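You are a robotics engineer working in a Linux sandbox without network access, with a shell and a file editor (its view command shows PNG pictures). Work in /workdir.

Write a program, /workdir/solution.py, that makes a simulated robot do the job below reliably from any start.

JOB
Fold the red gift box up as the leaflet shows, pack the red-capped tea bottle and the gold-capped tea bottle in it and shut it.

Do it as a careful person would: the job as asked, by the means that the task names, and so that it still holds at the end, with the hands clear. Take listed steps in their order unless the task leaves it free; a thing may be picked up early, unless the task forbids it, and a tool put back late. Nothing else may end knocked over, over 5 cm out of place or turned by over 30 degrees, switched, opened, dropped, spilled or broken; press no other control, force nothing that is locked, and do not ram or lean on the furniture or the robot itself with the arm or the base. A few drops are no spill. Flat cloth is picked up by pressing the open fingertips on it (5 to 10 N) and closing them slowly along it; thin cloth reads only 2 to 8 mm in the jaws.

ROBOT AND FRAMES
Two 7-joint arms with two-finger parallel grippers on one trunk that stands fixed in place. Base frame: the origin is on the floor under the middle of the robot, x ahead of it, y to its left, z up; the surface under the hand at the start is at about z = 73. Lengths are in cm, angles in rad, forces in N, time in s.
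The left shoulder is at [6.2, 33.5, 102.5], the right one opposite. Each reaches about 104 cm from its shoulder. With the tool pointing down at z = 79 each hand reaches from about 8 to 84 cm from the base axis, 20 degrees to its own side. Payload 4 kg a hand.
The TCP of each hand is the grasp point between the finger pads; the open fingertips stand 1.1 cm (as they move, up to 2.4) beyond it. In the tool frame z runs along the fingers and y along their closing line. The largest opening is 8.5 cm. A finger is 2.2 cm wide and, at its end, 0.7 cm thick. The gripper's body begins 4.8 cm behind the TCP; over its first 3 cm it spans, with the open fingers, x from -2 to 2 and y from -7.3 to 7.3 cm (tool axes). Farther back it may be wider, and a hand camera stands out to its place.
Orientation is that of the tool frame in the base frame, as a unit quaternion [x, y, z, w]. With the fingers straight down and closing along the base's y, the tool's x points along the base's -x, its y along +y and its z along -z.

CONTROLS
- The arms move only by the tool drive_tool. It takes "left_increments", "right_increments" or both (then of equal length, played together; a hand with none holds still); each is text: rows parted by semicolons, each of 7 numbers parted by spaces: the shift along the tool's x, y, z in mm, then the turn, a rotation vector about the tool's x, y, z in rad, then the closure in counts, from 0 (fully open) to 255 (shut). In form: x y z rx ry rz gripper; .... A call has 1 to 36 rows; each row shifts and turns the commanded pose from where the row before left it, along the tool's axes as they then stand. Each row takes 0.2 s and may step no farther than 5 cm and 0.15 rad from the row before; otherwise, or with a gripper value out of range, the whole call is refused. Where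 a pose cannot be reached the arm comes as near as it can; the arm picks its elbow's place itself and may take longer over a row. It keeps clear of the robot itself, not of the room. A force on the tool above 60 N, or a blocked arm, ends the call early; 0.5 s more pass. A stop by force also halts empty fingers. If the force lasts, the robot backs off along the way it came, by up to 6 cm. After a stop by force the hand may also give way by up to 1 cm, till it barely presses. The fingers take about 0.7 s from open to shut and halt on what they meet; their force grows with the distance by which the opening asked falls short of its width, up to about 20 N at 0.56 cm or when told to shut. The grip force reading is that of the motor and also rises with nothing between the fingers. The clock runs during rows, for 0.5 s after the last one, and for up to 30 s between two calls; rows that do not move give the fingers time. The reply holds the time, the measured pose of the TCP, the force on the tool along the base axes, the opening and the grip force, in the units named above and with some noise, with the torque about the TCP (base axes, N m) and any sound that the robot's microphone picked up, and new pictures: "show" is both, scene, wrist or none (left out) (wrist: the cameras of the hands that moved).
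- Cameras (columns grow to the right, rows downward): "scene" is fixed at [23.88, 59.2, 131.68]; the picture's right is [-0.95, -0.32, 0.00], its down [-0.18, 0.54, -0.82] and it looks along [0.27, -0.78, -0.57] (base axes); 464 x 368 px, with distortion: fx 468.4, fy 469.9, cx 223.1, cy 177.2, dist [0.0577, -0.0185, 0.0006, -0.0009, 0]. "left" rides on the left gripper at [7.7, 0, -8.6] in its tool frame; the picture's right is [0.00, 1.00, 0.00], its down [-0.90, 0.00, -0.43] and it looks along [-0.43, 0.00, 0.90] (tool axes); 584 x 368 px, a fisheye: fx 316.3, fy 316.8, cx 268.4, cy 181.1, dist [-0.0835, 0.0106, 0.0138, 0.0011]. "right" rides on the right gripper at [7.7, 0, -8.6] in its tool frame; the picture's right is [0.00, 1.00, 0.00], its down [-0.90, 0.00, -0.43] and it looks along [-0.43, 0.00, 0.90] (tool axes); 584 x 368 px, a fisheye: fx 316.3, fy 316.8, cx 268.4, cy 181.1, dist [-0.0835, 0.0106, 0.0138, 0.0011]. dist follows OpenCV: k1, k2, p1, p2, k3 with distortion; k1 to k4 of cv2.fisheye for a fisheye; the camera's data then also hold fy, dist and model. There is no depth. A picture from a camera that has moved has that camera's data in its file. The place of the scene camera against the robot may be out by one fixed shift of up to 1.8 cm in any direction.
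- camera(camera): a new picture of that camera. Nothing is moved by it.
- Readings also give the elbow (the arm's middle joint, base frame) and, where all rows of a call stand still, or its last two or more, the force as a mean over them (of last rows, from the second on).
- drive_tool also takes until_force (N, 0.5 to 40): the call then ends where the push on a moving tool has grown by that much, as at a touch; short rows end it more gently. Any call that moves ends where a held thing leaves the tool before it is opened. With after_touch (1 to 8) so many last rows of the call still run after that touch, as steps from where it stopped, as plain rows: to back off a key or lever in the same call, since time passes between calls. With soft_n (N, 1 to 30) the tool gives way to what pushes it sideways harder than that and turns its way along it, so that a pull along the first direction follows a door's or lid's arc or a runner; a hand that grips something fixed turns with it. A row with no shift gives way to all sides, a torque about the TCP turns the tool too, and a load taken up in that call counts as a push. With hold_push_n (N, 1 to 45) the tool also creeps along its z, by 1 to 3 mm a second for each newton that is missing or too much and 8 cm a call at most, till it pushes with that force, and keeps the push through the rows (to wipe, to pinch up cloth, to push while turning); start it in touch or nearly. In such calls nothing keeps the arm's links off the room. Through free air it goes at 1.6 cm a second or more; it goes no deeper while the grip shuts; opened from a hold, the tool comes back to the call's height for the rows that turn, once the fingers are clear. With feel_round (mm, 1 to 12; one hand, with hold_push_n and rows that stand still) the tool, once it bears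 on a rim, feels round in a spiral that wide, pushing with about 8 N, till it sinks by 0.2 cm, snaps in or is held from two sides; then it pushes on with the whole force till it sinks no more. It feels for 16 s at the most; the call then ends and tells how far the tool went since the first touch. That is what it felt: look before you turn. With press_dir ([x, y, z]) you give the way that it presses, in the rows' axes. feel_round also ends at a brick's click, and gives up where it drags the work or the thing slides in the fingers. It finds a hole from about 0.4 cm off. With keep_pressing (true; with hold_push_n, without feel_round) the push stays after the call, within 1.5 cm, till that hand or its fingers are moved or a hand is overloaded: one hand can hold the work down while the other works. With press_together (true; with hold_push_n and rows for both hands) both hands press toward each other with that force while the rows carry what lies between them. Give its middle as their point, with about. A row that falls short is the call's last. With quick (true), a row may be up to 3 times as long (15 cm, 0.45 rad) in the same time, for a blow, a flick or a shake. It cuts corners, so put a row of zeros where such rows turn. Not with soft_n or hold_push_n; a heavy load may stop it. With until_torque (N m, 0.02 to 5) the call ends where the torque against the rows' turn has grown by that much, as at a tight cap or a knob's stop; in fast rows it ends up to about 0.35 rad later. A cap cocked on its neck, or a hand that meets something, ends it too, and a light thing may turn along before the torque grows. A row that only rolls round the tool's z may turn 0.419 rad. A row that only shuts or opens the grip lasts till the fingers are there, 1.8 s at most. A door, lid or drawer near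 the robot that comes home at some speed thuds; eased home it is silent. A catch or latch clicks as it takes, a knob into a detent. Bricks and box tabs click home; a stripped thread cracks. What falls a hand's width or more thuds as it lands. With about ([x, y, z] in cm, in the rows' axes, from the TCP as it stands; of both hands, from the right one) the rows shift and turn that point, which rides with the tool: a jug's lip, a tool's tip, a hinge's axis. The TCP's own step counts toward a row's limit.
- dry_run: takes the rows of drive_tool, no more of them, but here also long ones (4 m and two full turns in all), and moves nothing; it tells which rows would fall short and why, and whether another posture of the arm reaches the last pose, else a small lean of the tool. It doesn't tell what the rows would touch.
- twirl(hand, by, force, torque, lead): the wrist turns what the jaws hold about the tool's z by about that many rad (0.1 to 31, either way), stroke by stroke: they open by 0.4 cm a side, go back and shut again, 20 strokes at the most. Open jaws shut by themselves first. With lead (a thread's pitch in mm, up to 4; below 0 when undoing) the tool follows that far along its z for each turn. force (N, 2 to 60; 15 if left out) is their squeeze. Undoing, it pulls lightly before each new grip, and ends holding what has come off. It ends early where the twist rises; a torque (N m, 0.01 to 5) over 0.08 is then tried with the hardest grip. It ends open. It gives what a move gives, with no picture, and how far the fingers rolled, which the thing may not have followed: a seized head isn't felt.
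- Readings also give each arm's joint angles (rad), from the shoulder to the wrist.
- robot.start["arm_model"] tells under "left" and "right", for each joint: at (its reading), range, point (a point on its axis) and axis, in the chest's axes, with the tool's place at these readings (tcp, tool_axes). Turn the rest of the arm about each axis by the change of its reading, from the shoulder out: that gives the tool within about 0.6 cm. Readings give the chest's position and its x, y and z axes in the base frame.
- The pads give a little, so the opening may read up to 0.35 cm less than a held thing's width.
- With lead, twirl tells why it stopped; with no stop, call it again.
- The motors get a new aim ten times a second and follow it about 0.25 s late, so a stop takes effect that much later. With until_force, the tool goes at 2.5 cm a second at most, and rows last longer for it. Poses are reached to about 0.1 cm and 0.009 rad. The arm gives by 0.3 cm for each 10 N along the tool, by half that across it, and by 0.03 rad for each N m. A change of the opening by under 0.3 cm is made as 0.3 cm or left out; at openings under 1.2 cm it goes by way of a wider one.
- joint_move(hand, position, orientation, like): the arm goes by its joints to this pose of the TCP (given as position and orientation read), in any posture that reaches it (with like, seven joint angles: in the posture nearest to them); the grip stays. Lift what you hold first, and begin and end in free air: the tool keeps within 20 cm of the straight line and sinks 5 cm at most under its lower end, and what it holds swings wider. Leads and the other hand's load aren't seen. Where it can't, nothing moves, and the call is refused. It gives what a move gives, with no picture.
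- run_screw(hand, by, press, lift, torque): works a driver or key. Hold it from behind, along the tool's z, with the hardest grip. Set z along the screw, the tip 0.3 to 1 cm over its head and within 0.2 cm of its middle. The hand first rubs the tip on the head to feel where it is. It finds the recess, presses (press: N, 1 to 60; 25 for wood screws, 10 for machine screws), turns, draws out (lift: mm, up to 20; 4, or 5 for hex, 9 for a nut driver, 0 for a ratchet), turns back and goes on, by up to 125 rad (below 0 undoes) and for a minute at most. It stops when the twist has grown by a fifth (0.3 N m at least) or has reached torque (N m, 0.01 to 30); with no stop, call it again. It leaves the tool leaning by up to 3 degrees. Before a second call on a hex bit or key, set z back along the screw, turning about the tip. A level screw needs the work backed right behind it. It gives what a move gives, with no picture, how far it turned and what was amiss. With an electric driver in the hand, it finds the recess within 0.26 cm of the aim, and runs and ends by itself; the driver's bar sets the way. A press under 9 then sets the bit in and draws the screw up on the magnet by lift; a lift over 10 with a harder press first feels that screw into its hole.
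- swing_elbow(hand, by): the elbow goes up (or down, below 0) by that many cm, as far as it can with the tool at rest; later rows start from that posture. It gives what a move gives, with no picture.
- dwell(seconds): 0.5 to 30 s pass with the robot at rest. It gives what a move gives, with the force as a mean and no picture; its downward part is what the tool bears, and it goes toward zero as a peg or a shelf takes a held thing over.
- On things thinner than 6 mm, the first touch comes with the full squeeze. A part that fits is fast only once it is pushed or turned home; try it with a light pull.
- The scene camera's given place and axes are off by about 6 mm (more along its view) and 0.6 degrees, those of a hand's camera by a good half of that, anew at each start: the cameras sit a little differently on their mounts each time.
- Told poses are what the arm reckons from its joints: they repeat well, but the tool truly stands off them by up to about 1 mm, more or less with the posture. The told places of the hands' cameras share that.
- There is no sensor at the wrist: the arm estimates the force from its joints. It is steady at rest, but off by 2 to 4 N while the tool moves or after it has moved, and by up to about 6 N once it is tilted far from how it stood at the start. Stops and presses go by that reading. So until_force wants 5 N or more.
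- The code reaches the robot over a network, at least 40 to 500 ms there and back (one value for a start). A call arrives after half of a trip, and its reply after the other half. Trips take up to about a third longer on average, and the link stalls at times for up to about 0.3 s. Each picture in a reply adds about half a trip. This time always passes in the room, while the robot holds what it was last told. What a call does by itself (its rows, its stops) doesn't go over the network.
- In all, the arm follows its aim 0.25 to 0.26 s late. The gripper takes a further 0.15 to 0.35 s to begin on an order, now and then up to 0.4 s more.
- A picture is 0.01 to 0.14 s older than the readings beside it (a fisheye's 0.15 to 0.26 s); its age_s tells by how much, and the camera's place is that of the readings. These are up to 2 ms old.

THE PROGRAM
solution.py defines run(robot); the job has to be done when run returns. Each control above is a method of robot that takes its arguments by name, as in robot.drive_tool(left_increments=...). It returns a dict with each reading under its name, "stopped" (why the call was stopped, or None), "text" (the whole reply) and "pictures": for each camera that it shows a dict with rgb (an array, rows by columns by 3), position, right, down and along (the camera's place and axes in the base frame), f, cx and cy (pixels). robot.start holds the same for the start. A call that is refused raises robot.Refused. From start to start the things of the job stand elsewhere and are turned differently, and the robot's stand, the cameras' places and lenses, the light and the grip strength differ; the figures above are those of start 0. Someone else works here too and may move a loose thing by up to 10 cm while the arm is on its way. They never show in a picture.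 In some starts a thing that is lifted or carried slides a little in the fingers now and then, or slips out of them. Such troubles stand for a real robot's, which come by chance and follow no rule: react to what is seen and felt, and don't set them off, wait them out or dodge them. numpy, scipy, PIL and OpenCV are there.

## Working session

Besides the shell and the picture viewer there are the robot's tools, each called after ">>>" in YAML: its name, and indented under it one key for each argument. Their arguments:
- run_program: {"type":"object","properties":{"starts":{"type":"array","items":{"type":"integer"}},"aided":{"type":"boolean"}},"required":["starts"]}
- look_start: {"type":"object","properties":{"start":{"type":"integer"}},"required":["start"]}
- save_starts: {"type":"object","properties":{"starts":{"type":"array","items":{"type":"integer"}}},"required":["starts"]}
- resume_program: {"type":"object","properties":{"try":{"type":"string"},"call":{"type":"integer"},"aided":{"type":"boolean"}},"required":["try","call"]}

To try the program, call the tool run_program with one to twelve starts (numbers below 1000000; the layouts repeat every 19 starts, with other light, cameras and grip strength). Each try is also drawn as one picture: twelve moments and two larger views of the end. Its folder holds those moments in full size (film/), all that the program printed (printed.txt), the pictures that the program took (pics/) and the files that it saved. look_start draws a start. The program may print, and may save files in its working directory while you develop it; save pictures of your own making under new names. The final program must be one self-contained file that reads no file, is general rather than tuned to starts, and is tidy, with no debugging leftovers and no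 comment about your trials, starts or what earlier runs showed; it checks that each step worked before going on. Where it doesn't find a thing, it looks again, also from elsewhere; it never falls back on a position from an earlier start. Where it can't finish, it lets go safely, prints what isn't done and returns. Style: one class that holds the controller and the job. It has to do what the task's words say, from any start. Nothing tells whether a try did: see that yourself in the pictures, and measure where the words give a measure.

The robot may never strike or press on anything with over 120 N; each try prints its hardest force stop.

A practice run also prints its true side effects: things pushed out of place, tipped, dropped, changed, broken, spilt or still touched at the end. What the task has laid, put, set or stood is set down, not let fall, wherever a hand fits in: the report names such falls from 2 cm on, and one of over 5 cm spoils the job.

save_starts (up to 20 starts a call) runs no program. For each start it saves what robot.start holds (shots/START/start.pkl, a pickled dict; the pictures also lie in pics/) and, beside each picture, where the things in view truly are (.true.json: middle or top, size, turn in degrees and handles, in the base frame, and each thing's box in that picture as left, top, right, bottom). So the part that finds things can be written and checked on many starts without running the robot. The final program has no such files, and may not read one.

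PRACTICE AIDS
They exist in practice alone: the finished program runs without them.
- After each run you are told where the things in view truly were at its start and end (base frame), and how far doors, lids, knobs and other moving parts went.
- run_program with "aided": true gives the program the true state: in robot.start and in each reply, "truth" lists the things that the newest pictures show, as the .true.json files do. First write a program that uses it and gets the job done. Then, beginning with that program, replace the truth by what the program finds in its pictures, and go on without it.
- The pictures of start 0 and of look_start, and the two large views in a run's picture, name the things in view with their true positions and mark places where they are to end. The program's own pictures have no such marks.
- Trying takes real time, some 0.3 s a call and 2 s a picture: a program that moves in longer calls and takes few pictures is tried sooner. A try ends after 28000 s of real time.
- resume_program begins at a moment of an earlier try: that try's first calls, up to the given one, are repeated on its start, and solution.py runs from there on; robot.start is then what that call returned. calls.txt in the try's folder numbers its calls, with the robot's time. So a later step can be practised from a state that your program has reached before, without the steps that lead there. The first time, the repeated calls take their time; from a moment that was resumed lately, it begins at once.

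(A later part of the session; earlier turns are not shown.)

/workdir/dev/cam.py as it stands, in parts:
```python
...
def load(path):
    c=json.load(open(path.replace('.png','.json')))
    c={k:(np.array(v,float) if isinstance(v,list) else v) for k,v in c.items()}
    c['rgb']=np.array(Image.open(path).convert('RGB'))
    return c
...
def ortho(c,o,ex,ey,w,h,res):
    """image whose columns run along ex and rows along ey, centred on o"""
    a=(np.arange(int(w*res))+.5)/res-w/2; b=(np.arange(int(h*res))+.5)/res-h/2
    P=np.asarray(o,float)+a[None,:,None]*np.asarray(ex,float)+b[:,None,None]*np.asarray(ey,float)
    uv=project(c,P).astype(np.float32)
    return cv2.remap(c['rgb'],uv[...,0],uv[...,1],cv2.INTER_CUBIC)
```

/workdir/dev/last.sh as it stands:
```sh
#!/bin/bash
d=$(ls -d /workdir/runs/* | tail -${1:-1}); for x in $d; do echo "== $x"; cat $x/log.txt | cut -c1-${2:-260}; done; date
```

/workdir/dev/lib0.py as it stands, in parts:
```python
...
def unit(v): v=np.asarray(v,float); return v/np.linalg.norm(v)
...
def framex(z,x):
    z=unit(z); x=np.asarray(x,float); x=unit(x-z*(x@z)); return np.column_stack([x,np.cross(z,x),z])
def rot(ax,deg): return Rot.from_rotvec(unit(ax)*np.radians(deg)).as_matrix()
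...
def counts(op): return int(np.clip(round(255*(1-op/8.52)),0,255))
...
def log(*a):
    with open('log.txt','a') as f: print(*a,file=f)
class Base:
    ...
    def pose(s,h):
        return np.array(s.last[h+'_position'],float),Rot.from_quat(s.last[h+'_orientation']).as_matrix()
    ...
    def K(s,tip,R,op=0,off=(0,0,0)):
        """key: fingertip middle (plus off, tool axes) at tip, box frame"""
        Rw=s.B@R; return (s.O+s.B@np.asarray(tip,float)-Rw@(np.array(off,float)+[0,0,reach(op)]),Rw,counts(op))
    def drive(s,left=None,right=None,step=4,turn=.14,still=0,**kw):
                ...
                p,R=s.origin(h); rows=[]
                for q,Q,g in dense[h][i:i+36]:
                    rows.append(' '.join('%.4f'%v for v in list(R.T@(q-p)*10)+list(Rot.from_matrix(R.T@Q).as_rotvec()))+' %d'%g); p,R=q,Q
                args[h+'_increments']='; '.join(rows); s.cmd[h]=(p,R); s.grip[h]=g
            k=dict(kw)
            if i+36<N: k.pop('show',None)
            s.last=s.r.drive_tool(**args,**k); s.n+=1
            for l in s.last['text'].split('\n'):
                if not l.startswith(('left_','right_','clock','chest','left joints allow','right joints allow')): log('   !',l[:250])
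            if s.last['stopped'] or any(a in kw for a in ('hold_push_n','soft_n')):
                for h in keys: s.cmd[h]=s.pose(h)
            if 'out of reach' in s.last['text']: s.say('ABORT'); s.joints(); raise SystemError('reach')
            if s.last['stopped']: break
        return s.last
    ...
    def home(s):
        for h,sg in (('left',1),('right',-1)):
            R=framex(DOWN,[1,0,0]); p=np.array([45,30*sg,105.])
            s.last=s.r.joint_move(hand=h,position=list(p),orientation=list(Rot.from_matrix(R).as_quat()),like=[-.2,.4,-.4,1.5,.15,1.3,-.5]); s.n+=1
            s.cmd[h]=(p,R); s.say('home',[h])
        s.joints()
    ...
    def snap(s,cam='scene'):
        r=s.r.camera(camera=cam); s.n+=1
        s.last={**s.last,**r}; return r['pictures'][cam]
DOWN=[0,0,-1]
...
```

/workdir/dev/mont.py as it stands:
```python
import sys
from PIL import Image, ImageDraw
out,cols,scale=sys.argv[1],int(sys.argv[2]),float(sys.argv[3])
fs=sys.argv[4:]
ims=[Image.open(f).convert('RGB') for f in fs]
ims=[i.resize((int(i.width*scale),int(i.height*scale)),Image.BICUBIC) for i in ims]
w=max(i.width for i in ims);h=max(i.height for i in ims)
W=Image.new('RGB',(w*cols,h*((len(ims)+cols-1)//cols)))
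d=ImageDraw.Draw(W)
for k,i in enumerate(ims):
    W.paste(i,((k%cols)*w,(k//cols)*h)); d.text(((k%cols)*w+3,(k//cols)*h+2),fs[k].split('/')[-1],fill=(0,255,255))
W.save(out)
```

```bash
/workdir/dev/last.sh; cd /workdir; python3 dev/mont.py pics/m1.png 2 1.5 $(ls $(ls -d runs/* | tail -1)/pics/*scene.png | tail -2)
```

```text
== /workdir/runs/012_start13
   ! stops so far: 1, the hardest at 60 N
   ! stopped in row 33 (left hand): the force on the tool passed its limit at 60 N (the readings are from after the stop); the commanded pose is now the measured one
[1 44s] under L tip[  3.17 -13.63  -1.22] F[0.7 0.2 0.8] o0.0 R tip[0.13 0.29 0.44] F[ 2.6 -1.3  0.2] o0.0 | box[45.0, -1.5, 73.2] -122.0 t0
   joints [-0.63, 1.482, -0.876, 2.26, 0.82, -0.014, 1.038] [0.461, 0.738, -0.206, 2.042, 0.4, 0.044, -1.597] [39.4, 58.3, 106.72] [31.52, -21.0, 133.71]
   ! stops so far: 1, the hardest at 60 N
[2 46s] z L tip[  5.91 -11.93  -1.13] F[-2.9 -2.8  4.3] o0.0 | box[45.9, -3.2, 73.2] -120.0 t0
   ! stops so far: 1, the hardest at 60 N
[3 48s] z L tip[  5.92 -11.94  -0.87] F[-1.9 -0.4 -0.2] o0.0 | box[45.9, -3.2, 73.2] -120.0 t0
   ! stops so far: 1, the hardest at 60 N
[4 50s] z L tip[  5.93 -11.93  -0.56] F[-1.2  0.4 -1.7] o0.0 | box[45.9, -3.2, 73.2] -120.0 t0
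   ! stops so far: 1, the hardest at 60 N
[5 51s] z L tip[  5.95 -11.95  -0.33] F[-1.5 -0.2 -1.2] o0.0 | box[45.9, -3.2, 73.2] -120.0 t0
   ! stops so far: 1, the hardest at 60 N
[6 53s] z L tip[  5.92 -11.95   0.01] F[-0.5  3.  -1. ] o0.0 | box[45.9, -3.2, 73.2] -120.0 t0
   ! stops so far: 1, the hardest at 60 N
[7 54s] z L tip[  5.91 -11.86   0.36] F[-1.5 -0.2 -0.6] o0.0 | box[45.9, -3.2, 73.2] -120.0 t0
   ! stops so far: 1, the hardest at 60 N
[8 56s] z L tip[  5.86 -11.91   0.58] F[-1.6 -0.3 -1.5] o0.0 | box[45.9, -3.2, 73.2] -120.0 t0
   ! stops so far: 1, the hardest at 60 N
[9 57s] z L tip[  5.83 -11.89   0.92] F[-1.6  1.7 -1.7] o0.0 | box[45.9, -3.2, 73.2] -120.0 t0
   ! stops so far: 1, the hardest at 60 N
[10 59s] arc25 L tip[  5.84 -11.9    1.26] F[-0.4  1.1 -2.4] o0.0 | box[45.9, -3.2, 73.2] -120.0 t0
   ! stops so far: 1, the hardest at 60 N
[11 61s] arc30 L tip[  5.82 -11.79   1.78] F[-0.8 -0.7 -0.5] o0.0 | box[45.9, -3.2, 73.2] -120.0 t0
   ! stops so far: 1, the hardest at 60 N
[12 62s] arc15 L tip[  5.93 -12.06   0.35] F[-1.  -0.6 -1.2] o0.0 | box[45.9, -3.2, 73.2] -120.0 t0
   ! stops so far: 1, the hardest at 60 N
[13 64s] arc45 L tip[  5.87 -11.21   3.06] F[0.8 1.4 0. ] o0.0 | box[45.9, -3.2, 73.2] -120.0 t0
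   ! stops so far: 1, the hardest at 60 N
[14 66s] arc25 L tip[  5.89 -11.93   1.3 ] F[-1.   1.   2.1] o0.0 | box[45.9, -3.2, 73.2] -120.0 t0
   ! stops so far: 1, the hardest at 60 N
[15 68s] arc60 L tip[  5.92 -10.26   4.12] F[-1.1  0.3 -0.2] o0.0 | box[45.9, -3.2, 73.2] -120.0 t0
   ! stops so far: 1, the hardest at 60 N
[16 70s] arc35 L tip[  5.9  -11.63   2.24] F[-1.4  0.1  0.5] o0.0 | box[45.9, -3.2, 73.2] -120.0 t0
   ! stops so far: 1, the hardest at 60 N
[17 72s] arc75 L tip[ 5.84 -9.1   4.96] F[-0.5 -0.2 -0.3] o0.0 | box[45.9, -3.2, 73.2] -120.0 t0
   ! stops so far: 1, the hardest at 60 N
[18 74s] arc90 L tip[ 5.89 -7.78  5.46] F[ 0.5  0.7 -0.6] o0.0 | box[45.9, -3.2, 73.2] -120.0 t0
   ! stops so far: 1, the hardest at 60 N
[19 76s] arc55 L tip[  5.87 -10.62   3.81] F[-2.3  1.5  1.8] o0.0 | box[45.9, -3.2, 73.2] -120.0 t0
   ! stops so far: 1, the hardest at 60 N
[20 79s] arc110 L tip[ 5.89 -5.92  5.63] F[-1.9  0.3  0.3] o0.0 | box[45.9, -3.2, 73.2] -120.0 t0
   ! stops so far: 1, the hardest at 60 N
[21 81s] arc70 L tip[ 5.88 -9.49  4.76] F[-0.3  2.1 -1.2] o0.0 | box[45.9, -3.2, 73.2] -120.0 t0
   ! stops so far: 1, the hardest at 60 N
[22 84s] arc130 L tip[ 5.9  -4.09  4.93] F[ 0.6 -0.3 -0.4] o0.0 | box[45.9, -3.2, 73.2] -120.0 t0
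   ! stops so far: 1, the hardest at 60 N
[23 86s] arc80 L tip[ 5.83 -8.68  5.2 ] F[-0.3  1.7 -1.8] o0.0 | box[45.9, -3.2, 73.2] -120.0 t0
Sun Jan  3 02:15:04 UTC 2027
```

```bash
cd /workdir; ls runs dev; python3 dev/mont.py pics/m1.png 2 1.5 $(ls runs/012_start13/pics/*scene.png | tail -2)
```

```text
dev:
cam.py
kin.py
last.sh
lib0.py
mont.py

runs:
002_start0
003_start2
004_start2
005_start2
006_start2
007_start2
008_start2
009_start2
010_start2
011_start13
012_start13
```

View /workdir/pics/m1.png

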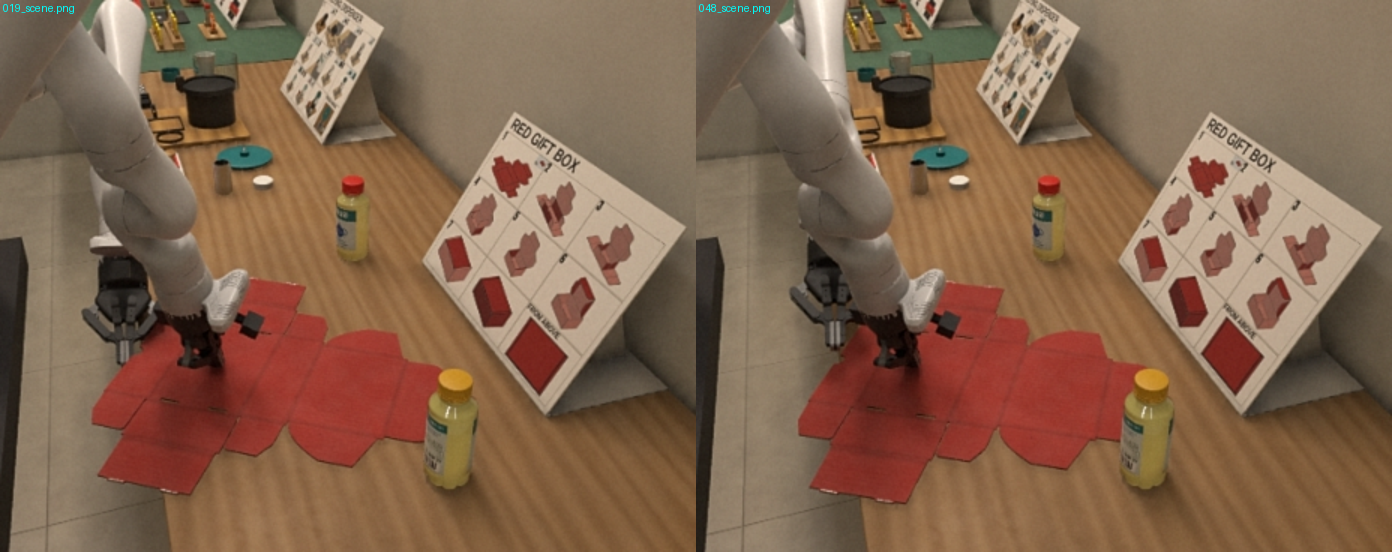

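```bash
cd /workdir; sed -i "s/'left joints allow','right joints allow')/'left joints allow','right joints allow','stops so far')/" dev/lib0.py; cat dev/lib0.py > solution.py; cat >> solution.py <<'E'
import pickle
def run(robot):
    b=Base(robot); b.home()
    b.O=np.zeros(3); out=[]
    along=unit([0,-1,0])
    # tool axes such that the camera looks along -y, camera on top
    z=rot([1,0,0],-25.5)@along
    Rl=framex(z,[0,0,1])
    for zt,name in ((97,'a'),):
        cam=np.array([50,12,104.])
        tcp=cam-Rl@[7.7,0,-8.6]
        b.drive(left=[b.K([52,35,100],framex(unit([0,-1,-1]),[1,0,0]),8.52),b.K([52,25,98],Rl,8.52),(tcp,Rl,0)],right=b.K([50,-10,100],framex(DOWN,[1,0,0]),8.52))
    for psi in (0,-90):
        R=rot([0,0,1],psi)@framex(DOWN,[1,0,0])
        for op in (8.52,4,0):
            b.drive(right=(np.array([50,-10,102.]),R,counts(op)),still=5)
            p=b.snap('left'); out.append((psi,op,p,b.pose('right'),b.last['right_opening']))
    for g in (20,60,100,140,180,200,215,225,235,245,250):
        b.drive(right=(np.array([50,-10,102.]),R,g),still=4); log(g,b.last['right_opening'],b.last['right_finger_force'])
    pickle.dump(out,open('grip.pkl','wb'))
E
```

```text
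(no output)
```

>>> run_program:
  starts: [6]

```text
start 6: the program ran to its end; ended at 62 s after 26 calls; force stops 0; side effects: tasting sign is still touched; gift tea/cap was dropped, not set down; picture: runs/013_start6/film.png
truly, at the start (base frame, cm): red gift box middle [38.4, -10.1, 73.1], turned -91.0 degrees; red-capped tea bottle middle [50.7, 30.4, 80.3], turned -56.0 degrees; red gift box inside top [38.8, -10.2, 73.3], turned -91.0 degrees; gold-capped tea bottle middle [49.0, -41.9, 80.3], turned 115.0 degrees; gold bottle cap middle [49.0, -41.9, 87.2], turned 115.0 degrees; red bottle cap middle [50.7, 30.4, 87.2], turned -56.0 degrees; red gift box right inner wall middle [38.0, -30.5, 73.1], turned to 0.0 degrees (shut 90.0, open 0.0); red gift box right back ear middle [48.1, -22.7, 73.1], turned to 0.0 degrees (shut 90.0, open 0.0); red gift box right wall top middle [38.0, -26.8, 73.1], turned to 0.0 degrees (shut 90.0, open 0.0); red gift box right outer wall middle [38.1, -23.1, 73.1], turned to 0.0 degrees (shut 90.0, open 0.0); red gift box left inner wall middle [38.9, 10.2, 73.1], turned to 0.0 degrees (shut 90.0, open 0.0); red gift box right lid wing middle [58.2, -21.6, 73.1], turned to 0.0 degrees (shut 90.0, open 0.0); red gift box left wall top middle [38.8, 6.5, 73.1], turned to 0.0 degrees (shut 90.0, open 0.0); red gift box left outer wall middle [38.7, 2.9, 73.1], turned to 0.0 degrees (shut 90.0, open 0.0); red gift box left back ear middle [48.6, 1.9, 73.1], turned to 0.0 degrees (shut 90.0, open 0.0); red gift box left front ear middle [28.8, 2.4, 73.1], turned to -0.0 degrees (shut 90.0, open 0.0)
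truly, at the end (base frame, cm): red gift box middle [38.4, -10.1, 73.1], turned -91.0 degrees; red-capped tea bottle middle [49.5, 22.4, 75.8], turned -3.0 degrees; red gift box inside top [38.8, -10.2, 73.3], turned -91.0 degrees; gold-capped tea bottle middle [49.0, -41.9, 80.3], turned 115.0 degrees; red gift box left back ear middle [48.6, 1.9, 73.1], turned to 0.0 degrees (shut 90.0, open 0.0); red gift box back wall middle [48.5, -10.4, 73.1], turned to -0.0 degrees (shut 90.0, open 0.0); red bottle cap middle [49.1, 15.6, 75.7], turned -3.0 degrees; red gift box left lid wing middle [58.8, 0.4, 73.1], turned to 0.0 degrees (shut 90.0, open 0.0); red gift box left outer wall middle [38.7, 2.9, 73.1], turned to 0.0 degrees (shut 90.0, open 0.0); red gift box lid middle [58.4, -10.6, 73.1], turned to -0.0 degrees (shut 90.0, open 0.0); red gift box left wall top middle [38.8, 6.5, 73.1], turned to 0.0 degrees (shut 90.0, open 0.0); red gift box left inner wall middle [38.9, 10.2, 73.1], turned to 0.0 degrees (shut 90.0, open 0.0); red gift box right back ear middle [48.1, -22.7, 73.1], turned to 0.0 degrees (shut 90.0, open 0.0); red gift box right lid wing middle [58.2, -21.6, 73.1], turned to 0.0 degrees (shut 90.0, open 0.0); red gift box right outer wall middle [38.1, -23.1, 73.1], turned to 0.0 degrees (shut 90.0, open 0.0); red gift box tuck flap middle [67.9, -10.8, 73.1], turned to -0.0 degrees (shut 90.0, open 0.0)
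truly, parts that move: red gift box right inner wall turns from 90 (shut) to 0 (open) degrees: 0 at the start, 0 to 0 on the way, 0 at the end; red gift box right back ear turns from 90 (shut) to 0 (open) degrees: 0 at the start, 0 to 0 on the way, 0 at the end; red gift box right wall top turns from 90 (shut) to 0 (open) degrees: 0 at the start, 0 to 0 on the way, 0 at the end; red gift box right outer wall turns from 90 (shut) to 0 (open) degrees: 0 at the start, 0 to 0 on the way, 0 at the end; red gift box left inner wall turns from 90 (shut) to 0 (open) degrees: 0 at the start, 0 to 0 on the way, 0 at the end; red gift box right lid wing turns from 90 (shut) to 0 (open) degrees: 0 at the start, 0 to 0 on the way, 0 at the end; red gift box left wall top turns from 90 (shut) to 0 (open) degrees: 0 at the start, 0 to 0 on the way, 0 at the end; red gift box left outer wall turns from 90 (shut) to 0 (open) degrees: 0 at the start, 0 to 0 on the way, 0 at the end
```

```bash
/workdir/dev/last.sh; cd /workdir; python3 - <<'E'
import sys,glob,pickle; sys.path.insert(0,'dev')
from cam import *
d=sorted(glob.glob('runs/*'))[-1]
out=pickle.load(open(d+'/grip.pkl','rb')); ims=[]
for psi,op,c,(p,R),o in out:
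    ex=R[:,0] if psi==0 else R[:,1]
    im=ortho(c,p-R[:,2]*7,ex,R[:,2],24,24,26).copy()
    for k in range(-12,13,2):
        cv2.line(im,(int((k+12)*26),0),(int((k+12)*26),624),(0,255,255) if k==0 else (0,130,160),1)
        cv2.putText(im,str(k),(int((k+12)*26)+2,12),0,.4,(255,255,0))
    for k in range(-18,6,2):
        cv2.line(im,(0,int((k+19)*26)),(624,int((k+19)*26)),(0,255,255) if k==0 else (0,130,160),1)
        cv2.putText(im,str(k),(2,int((k+19)*26)-2),0,.4,(255,255,0))
    ims.append((255*(im/255.)**.6).astype(np.uint8))
Image.fromarray(np.vstack([np.hstack(ims[:3]),np.hstack(ims[3:])])).save('pics/m1.png')
E
```

```text
== /workdir/runs/013_start6
[1 9s] home L tip[44.97 30.04 30.89] F[-0.1  0.1  0.3] o8.5 | 
[2 16s] home R tip[ 44.98 -30.01  30.88] F[ 0.9 -1.3 -0.3] o8.5 | 
   joints [-0.419, 0.262, -0.634, 1.599, 0.155, 1.332, -0.232] [-0.414, 0.265, -0.632, 1.593, 0.161, 1.339, -0.244] [15.42, 37.9, 143.21] [15.51, -37.91, 143.21]
   ! the left upper arm leant on something, up to 10 N
   ! the left upper arm leant on something, up to 11 N
   ! the left upper arm leant on something, up to 11 N
   ! the left upper arm leant on something, up to 11 N
   ! the left upper arm leant on something, up to 12 N
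   ! the left upper arm leant on something, up to 11 N
   ! the left upper arm leant on something, up to 11 N
   ! the left upper arm leant on something, up to 11 N
20 7.87 0.0
   ! the left upper arm leant on something, up to 11 N
60 6.48 0.1
   ! the left upper arm leant on something, up to 11 N
100 5.21 0.1
   ! the left upper arm leant on something, up to 11 N
140 3.89 0.1
   ! the left upper arm leant on something, up to 11 N
180 2.47 0.0
   ! the left upper arm leant on something, up to 11 N
200 1.8 0.0
   ! the left upper arm leant on something, up to 10 N
215 1.27 0.0
   ! the left upper arm leant on something, up to 10 N
225 1.01 0.0
   ! the left upper arm leant on something, up to 11 N
235 0.6 0.1
   ! the left upper arm leant on something, up to 10 N
245 0.29 0.1
   ! the left upper arm leant on something, up to 10 N
250 0.29 0.1
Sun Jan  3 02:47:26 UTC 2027
```

View /workdir/pics/m1.png

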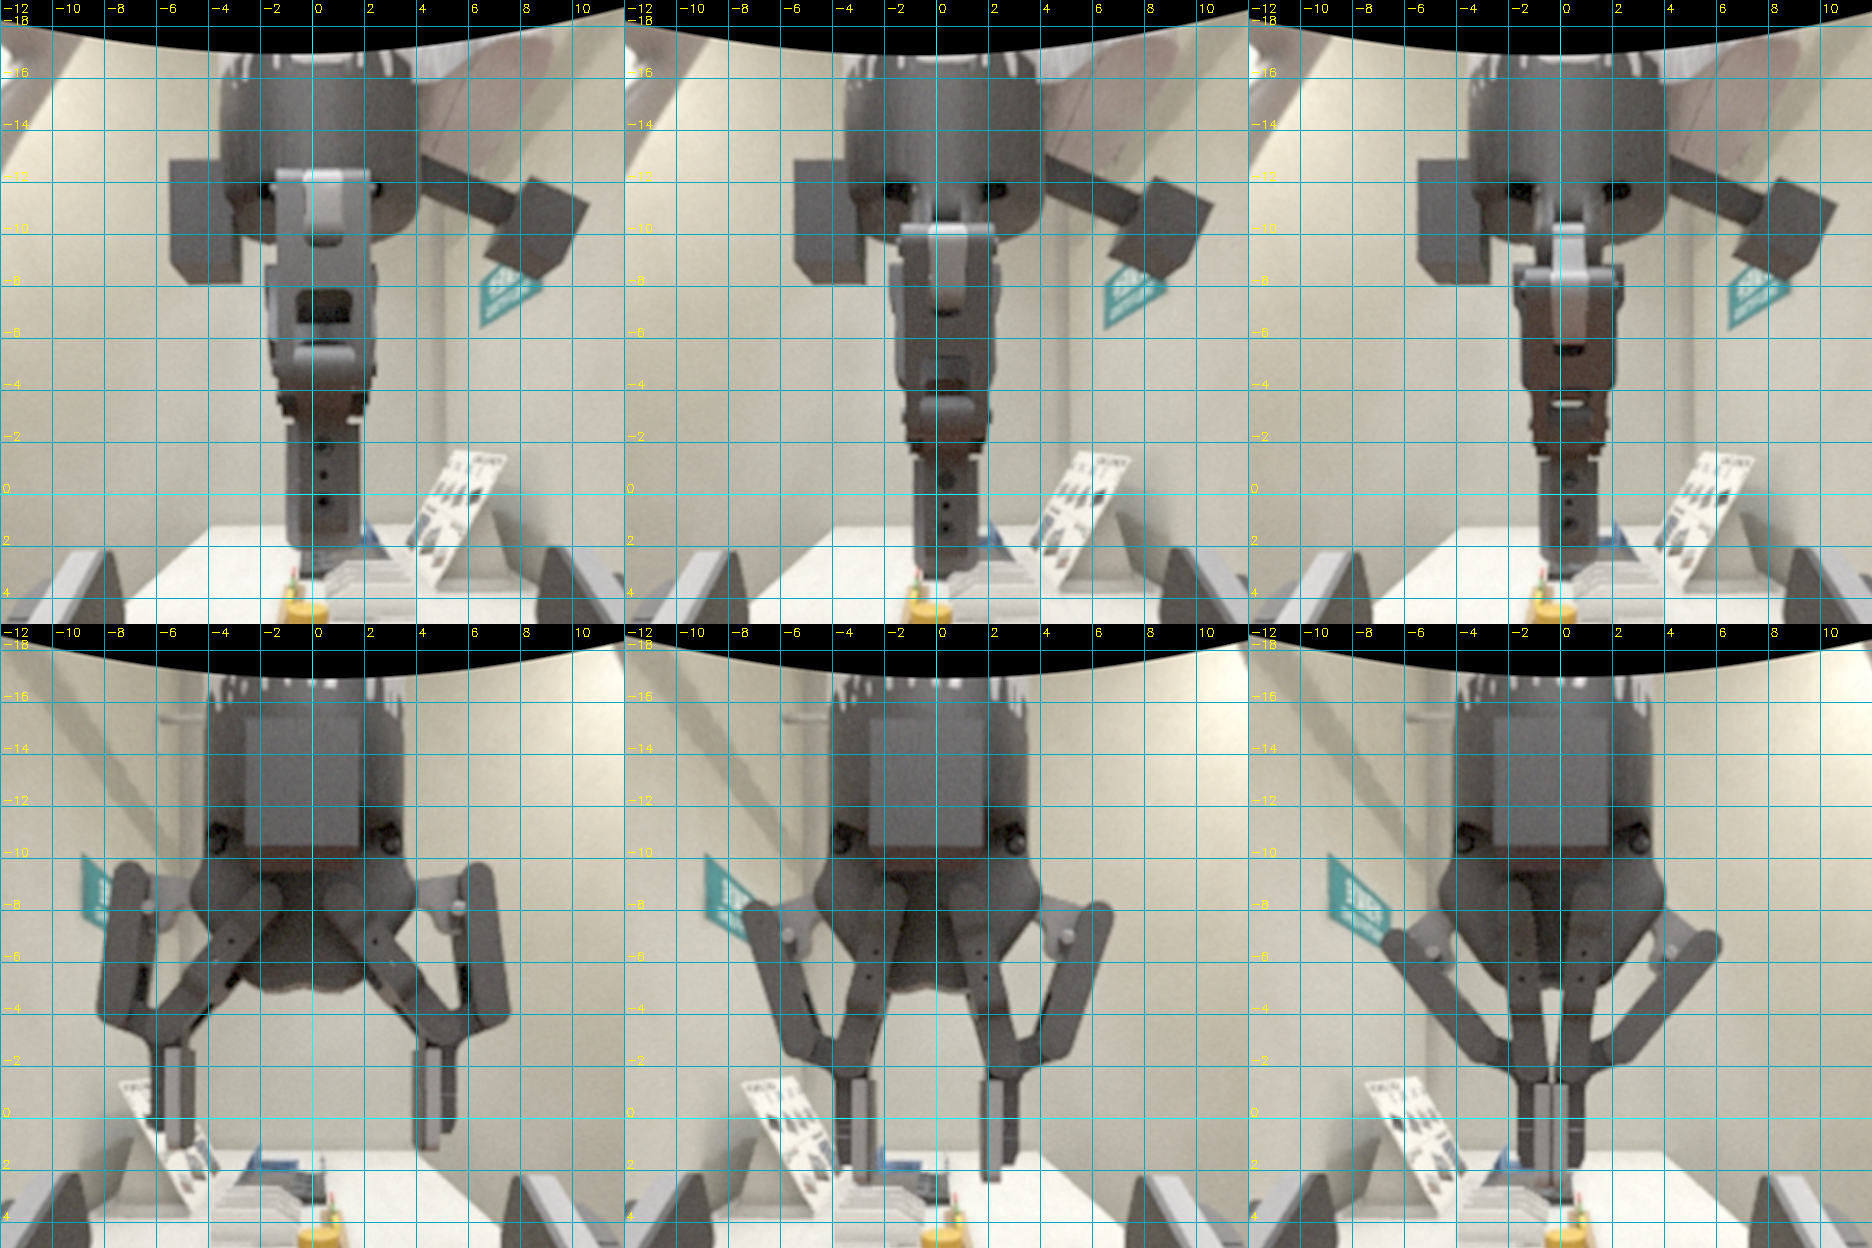

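```bash
cd /workdir; for gl in osmesa egl; do MUJOCO_GL=$gl timeout 60 python3 - <<'E' 2>&1 | tail -1
import mujoco,os,time
m=mujoco.MjModel.from_xml_string('<mujoco><worldbody><light pos="0 0 1"/><geom type="box" size=".1 .1 .1"/></worldbody></mujoco>')
d=mujoco.MjData(m); mujoco.mj_forward(m,d)
r=mujoco.Renderer(m,240,320); r.update_scene(d); t=time.time(); im=r.render(); print(os.environ['MUJOCO_GL'],im.mean(),time.time()-t)
E
done
python3 - <<'E'
import json,numpy as np,collections
acc=collections.defaultdict(list)
for s in range(19):
    th={}
    for c in ['scene','left','right']:
        for t in json.load(open(f'shots/{s}/pics/000_{c}.true.json'))['things']: th[t['name']]=t
    b=th['red gift box']; 
    ax=[t for n,t in th.items() if 'axis' in t and 'gift' in n and 'outer' in n]
    y=np.radians(b['yaw'])
    # finer yaw from wall centres
    if 'red gift box left inner wall' in th and 'red gift box right inner wall' in th:
        d=np.subtract(th['red gift box right inner wall']['centre'],th['red gift box left inner wall']['centre']); y=np.arctan2(d[1],d[0])
    M=np.array([[np.cos(y),np.sin(y)],[-np.sin(y),np.cos(y)]])
    for n,t in th.items():
        if 'gift' in n and 'pivot' in t:
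            f=lambda p:M@(np.array(p[:2])-b['centre'][:2])
            acc[n].append(np.r_[f(t['centre']),f(t['pivot']),f(t['handles'][0]) if 'handles' in t else [0,0]])
np.set_printoptions(precision=2,suppress=True)
for n in sorted(acc): print(n[13:],len(acc[n]),np.mean(acc[n],0))
E
```

```text
AttributeError: 'NoneType' object has no attribute 'glGetError'
AttributeError: 'NoneType' object has no attribute 'eglQueryString'
back wall 13 [ 0.02 10.09 -0.    6.71  0.    0.  ]
front wall 8 [-0.01 -9.99 -0.01 -6.68  0.    0.  ]
left back ear 17 [-12.3    9.92  -9.28  10.15 -14.77   9.54]
left front ear 11 [-12.32  -9.89  -9.29 -10.1  -14.8   -9.48]
left inner wall 15 [-20.32   0.02 -17.01   0.01 -22.83   0.03]
left lid wing 12 [-11.01  20.09  -8.47  19.8  -13.49  21.51]
left outer wall 15 [-13.     0.01  -9.61   0.01   0.     0.  ]
left wall top 16 [-16.68   0.01 -16.33   0.01   0.     0.  ]
lid 7 [ 0.02 19.95  0.01 13.39  0.    0.  ]
right back ear 10 [12.36  9.91  9.32 10.11 14.83  9.5 ]
right front ear 8 [ 12.3   -9.92   9.29 -10.1   14.79  -9.53]
right inner wall 12 [20.33 -0.   17.02  0.   22.85 -0.01]
right lid wing 8 [11.06 20.06  8.54 19.78 13.53 21.49]
right outer wall 10 [13.   -0.01  9.65  0.01  0.    0.  ]
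right wall top 12 [16.68 -0.01 16.34 -0.03  0.    0.  ]
tuck flap 4 [ 0.08 29.48  0.05 26.43  0.07 31.66]
```

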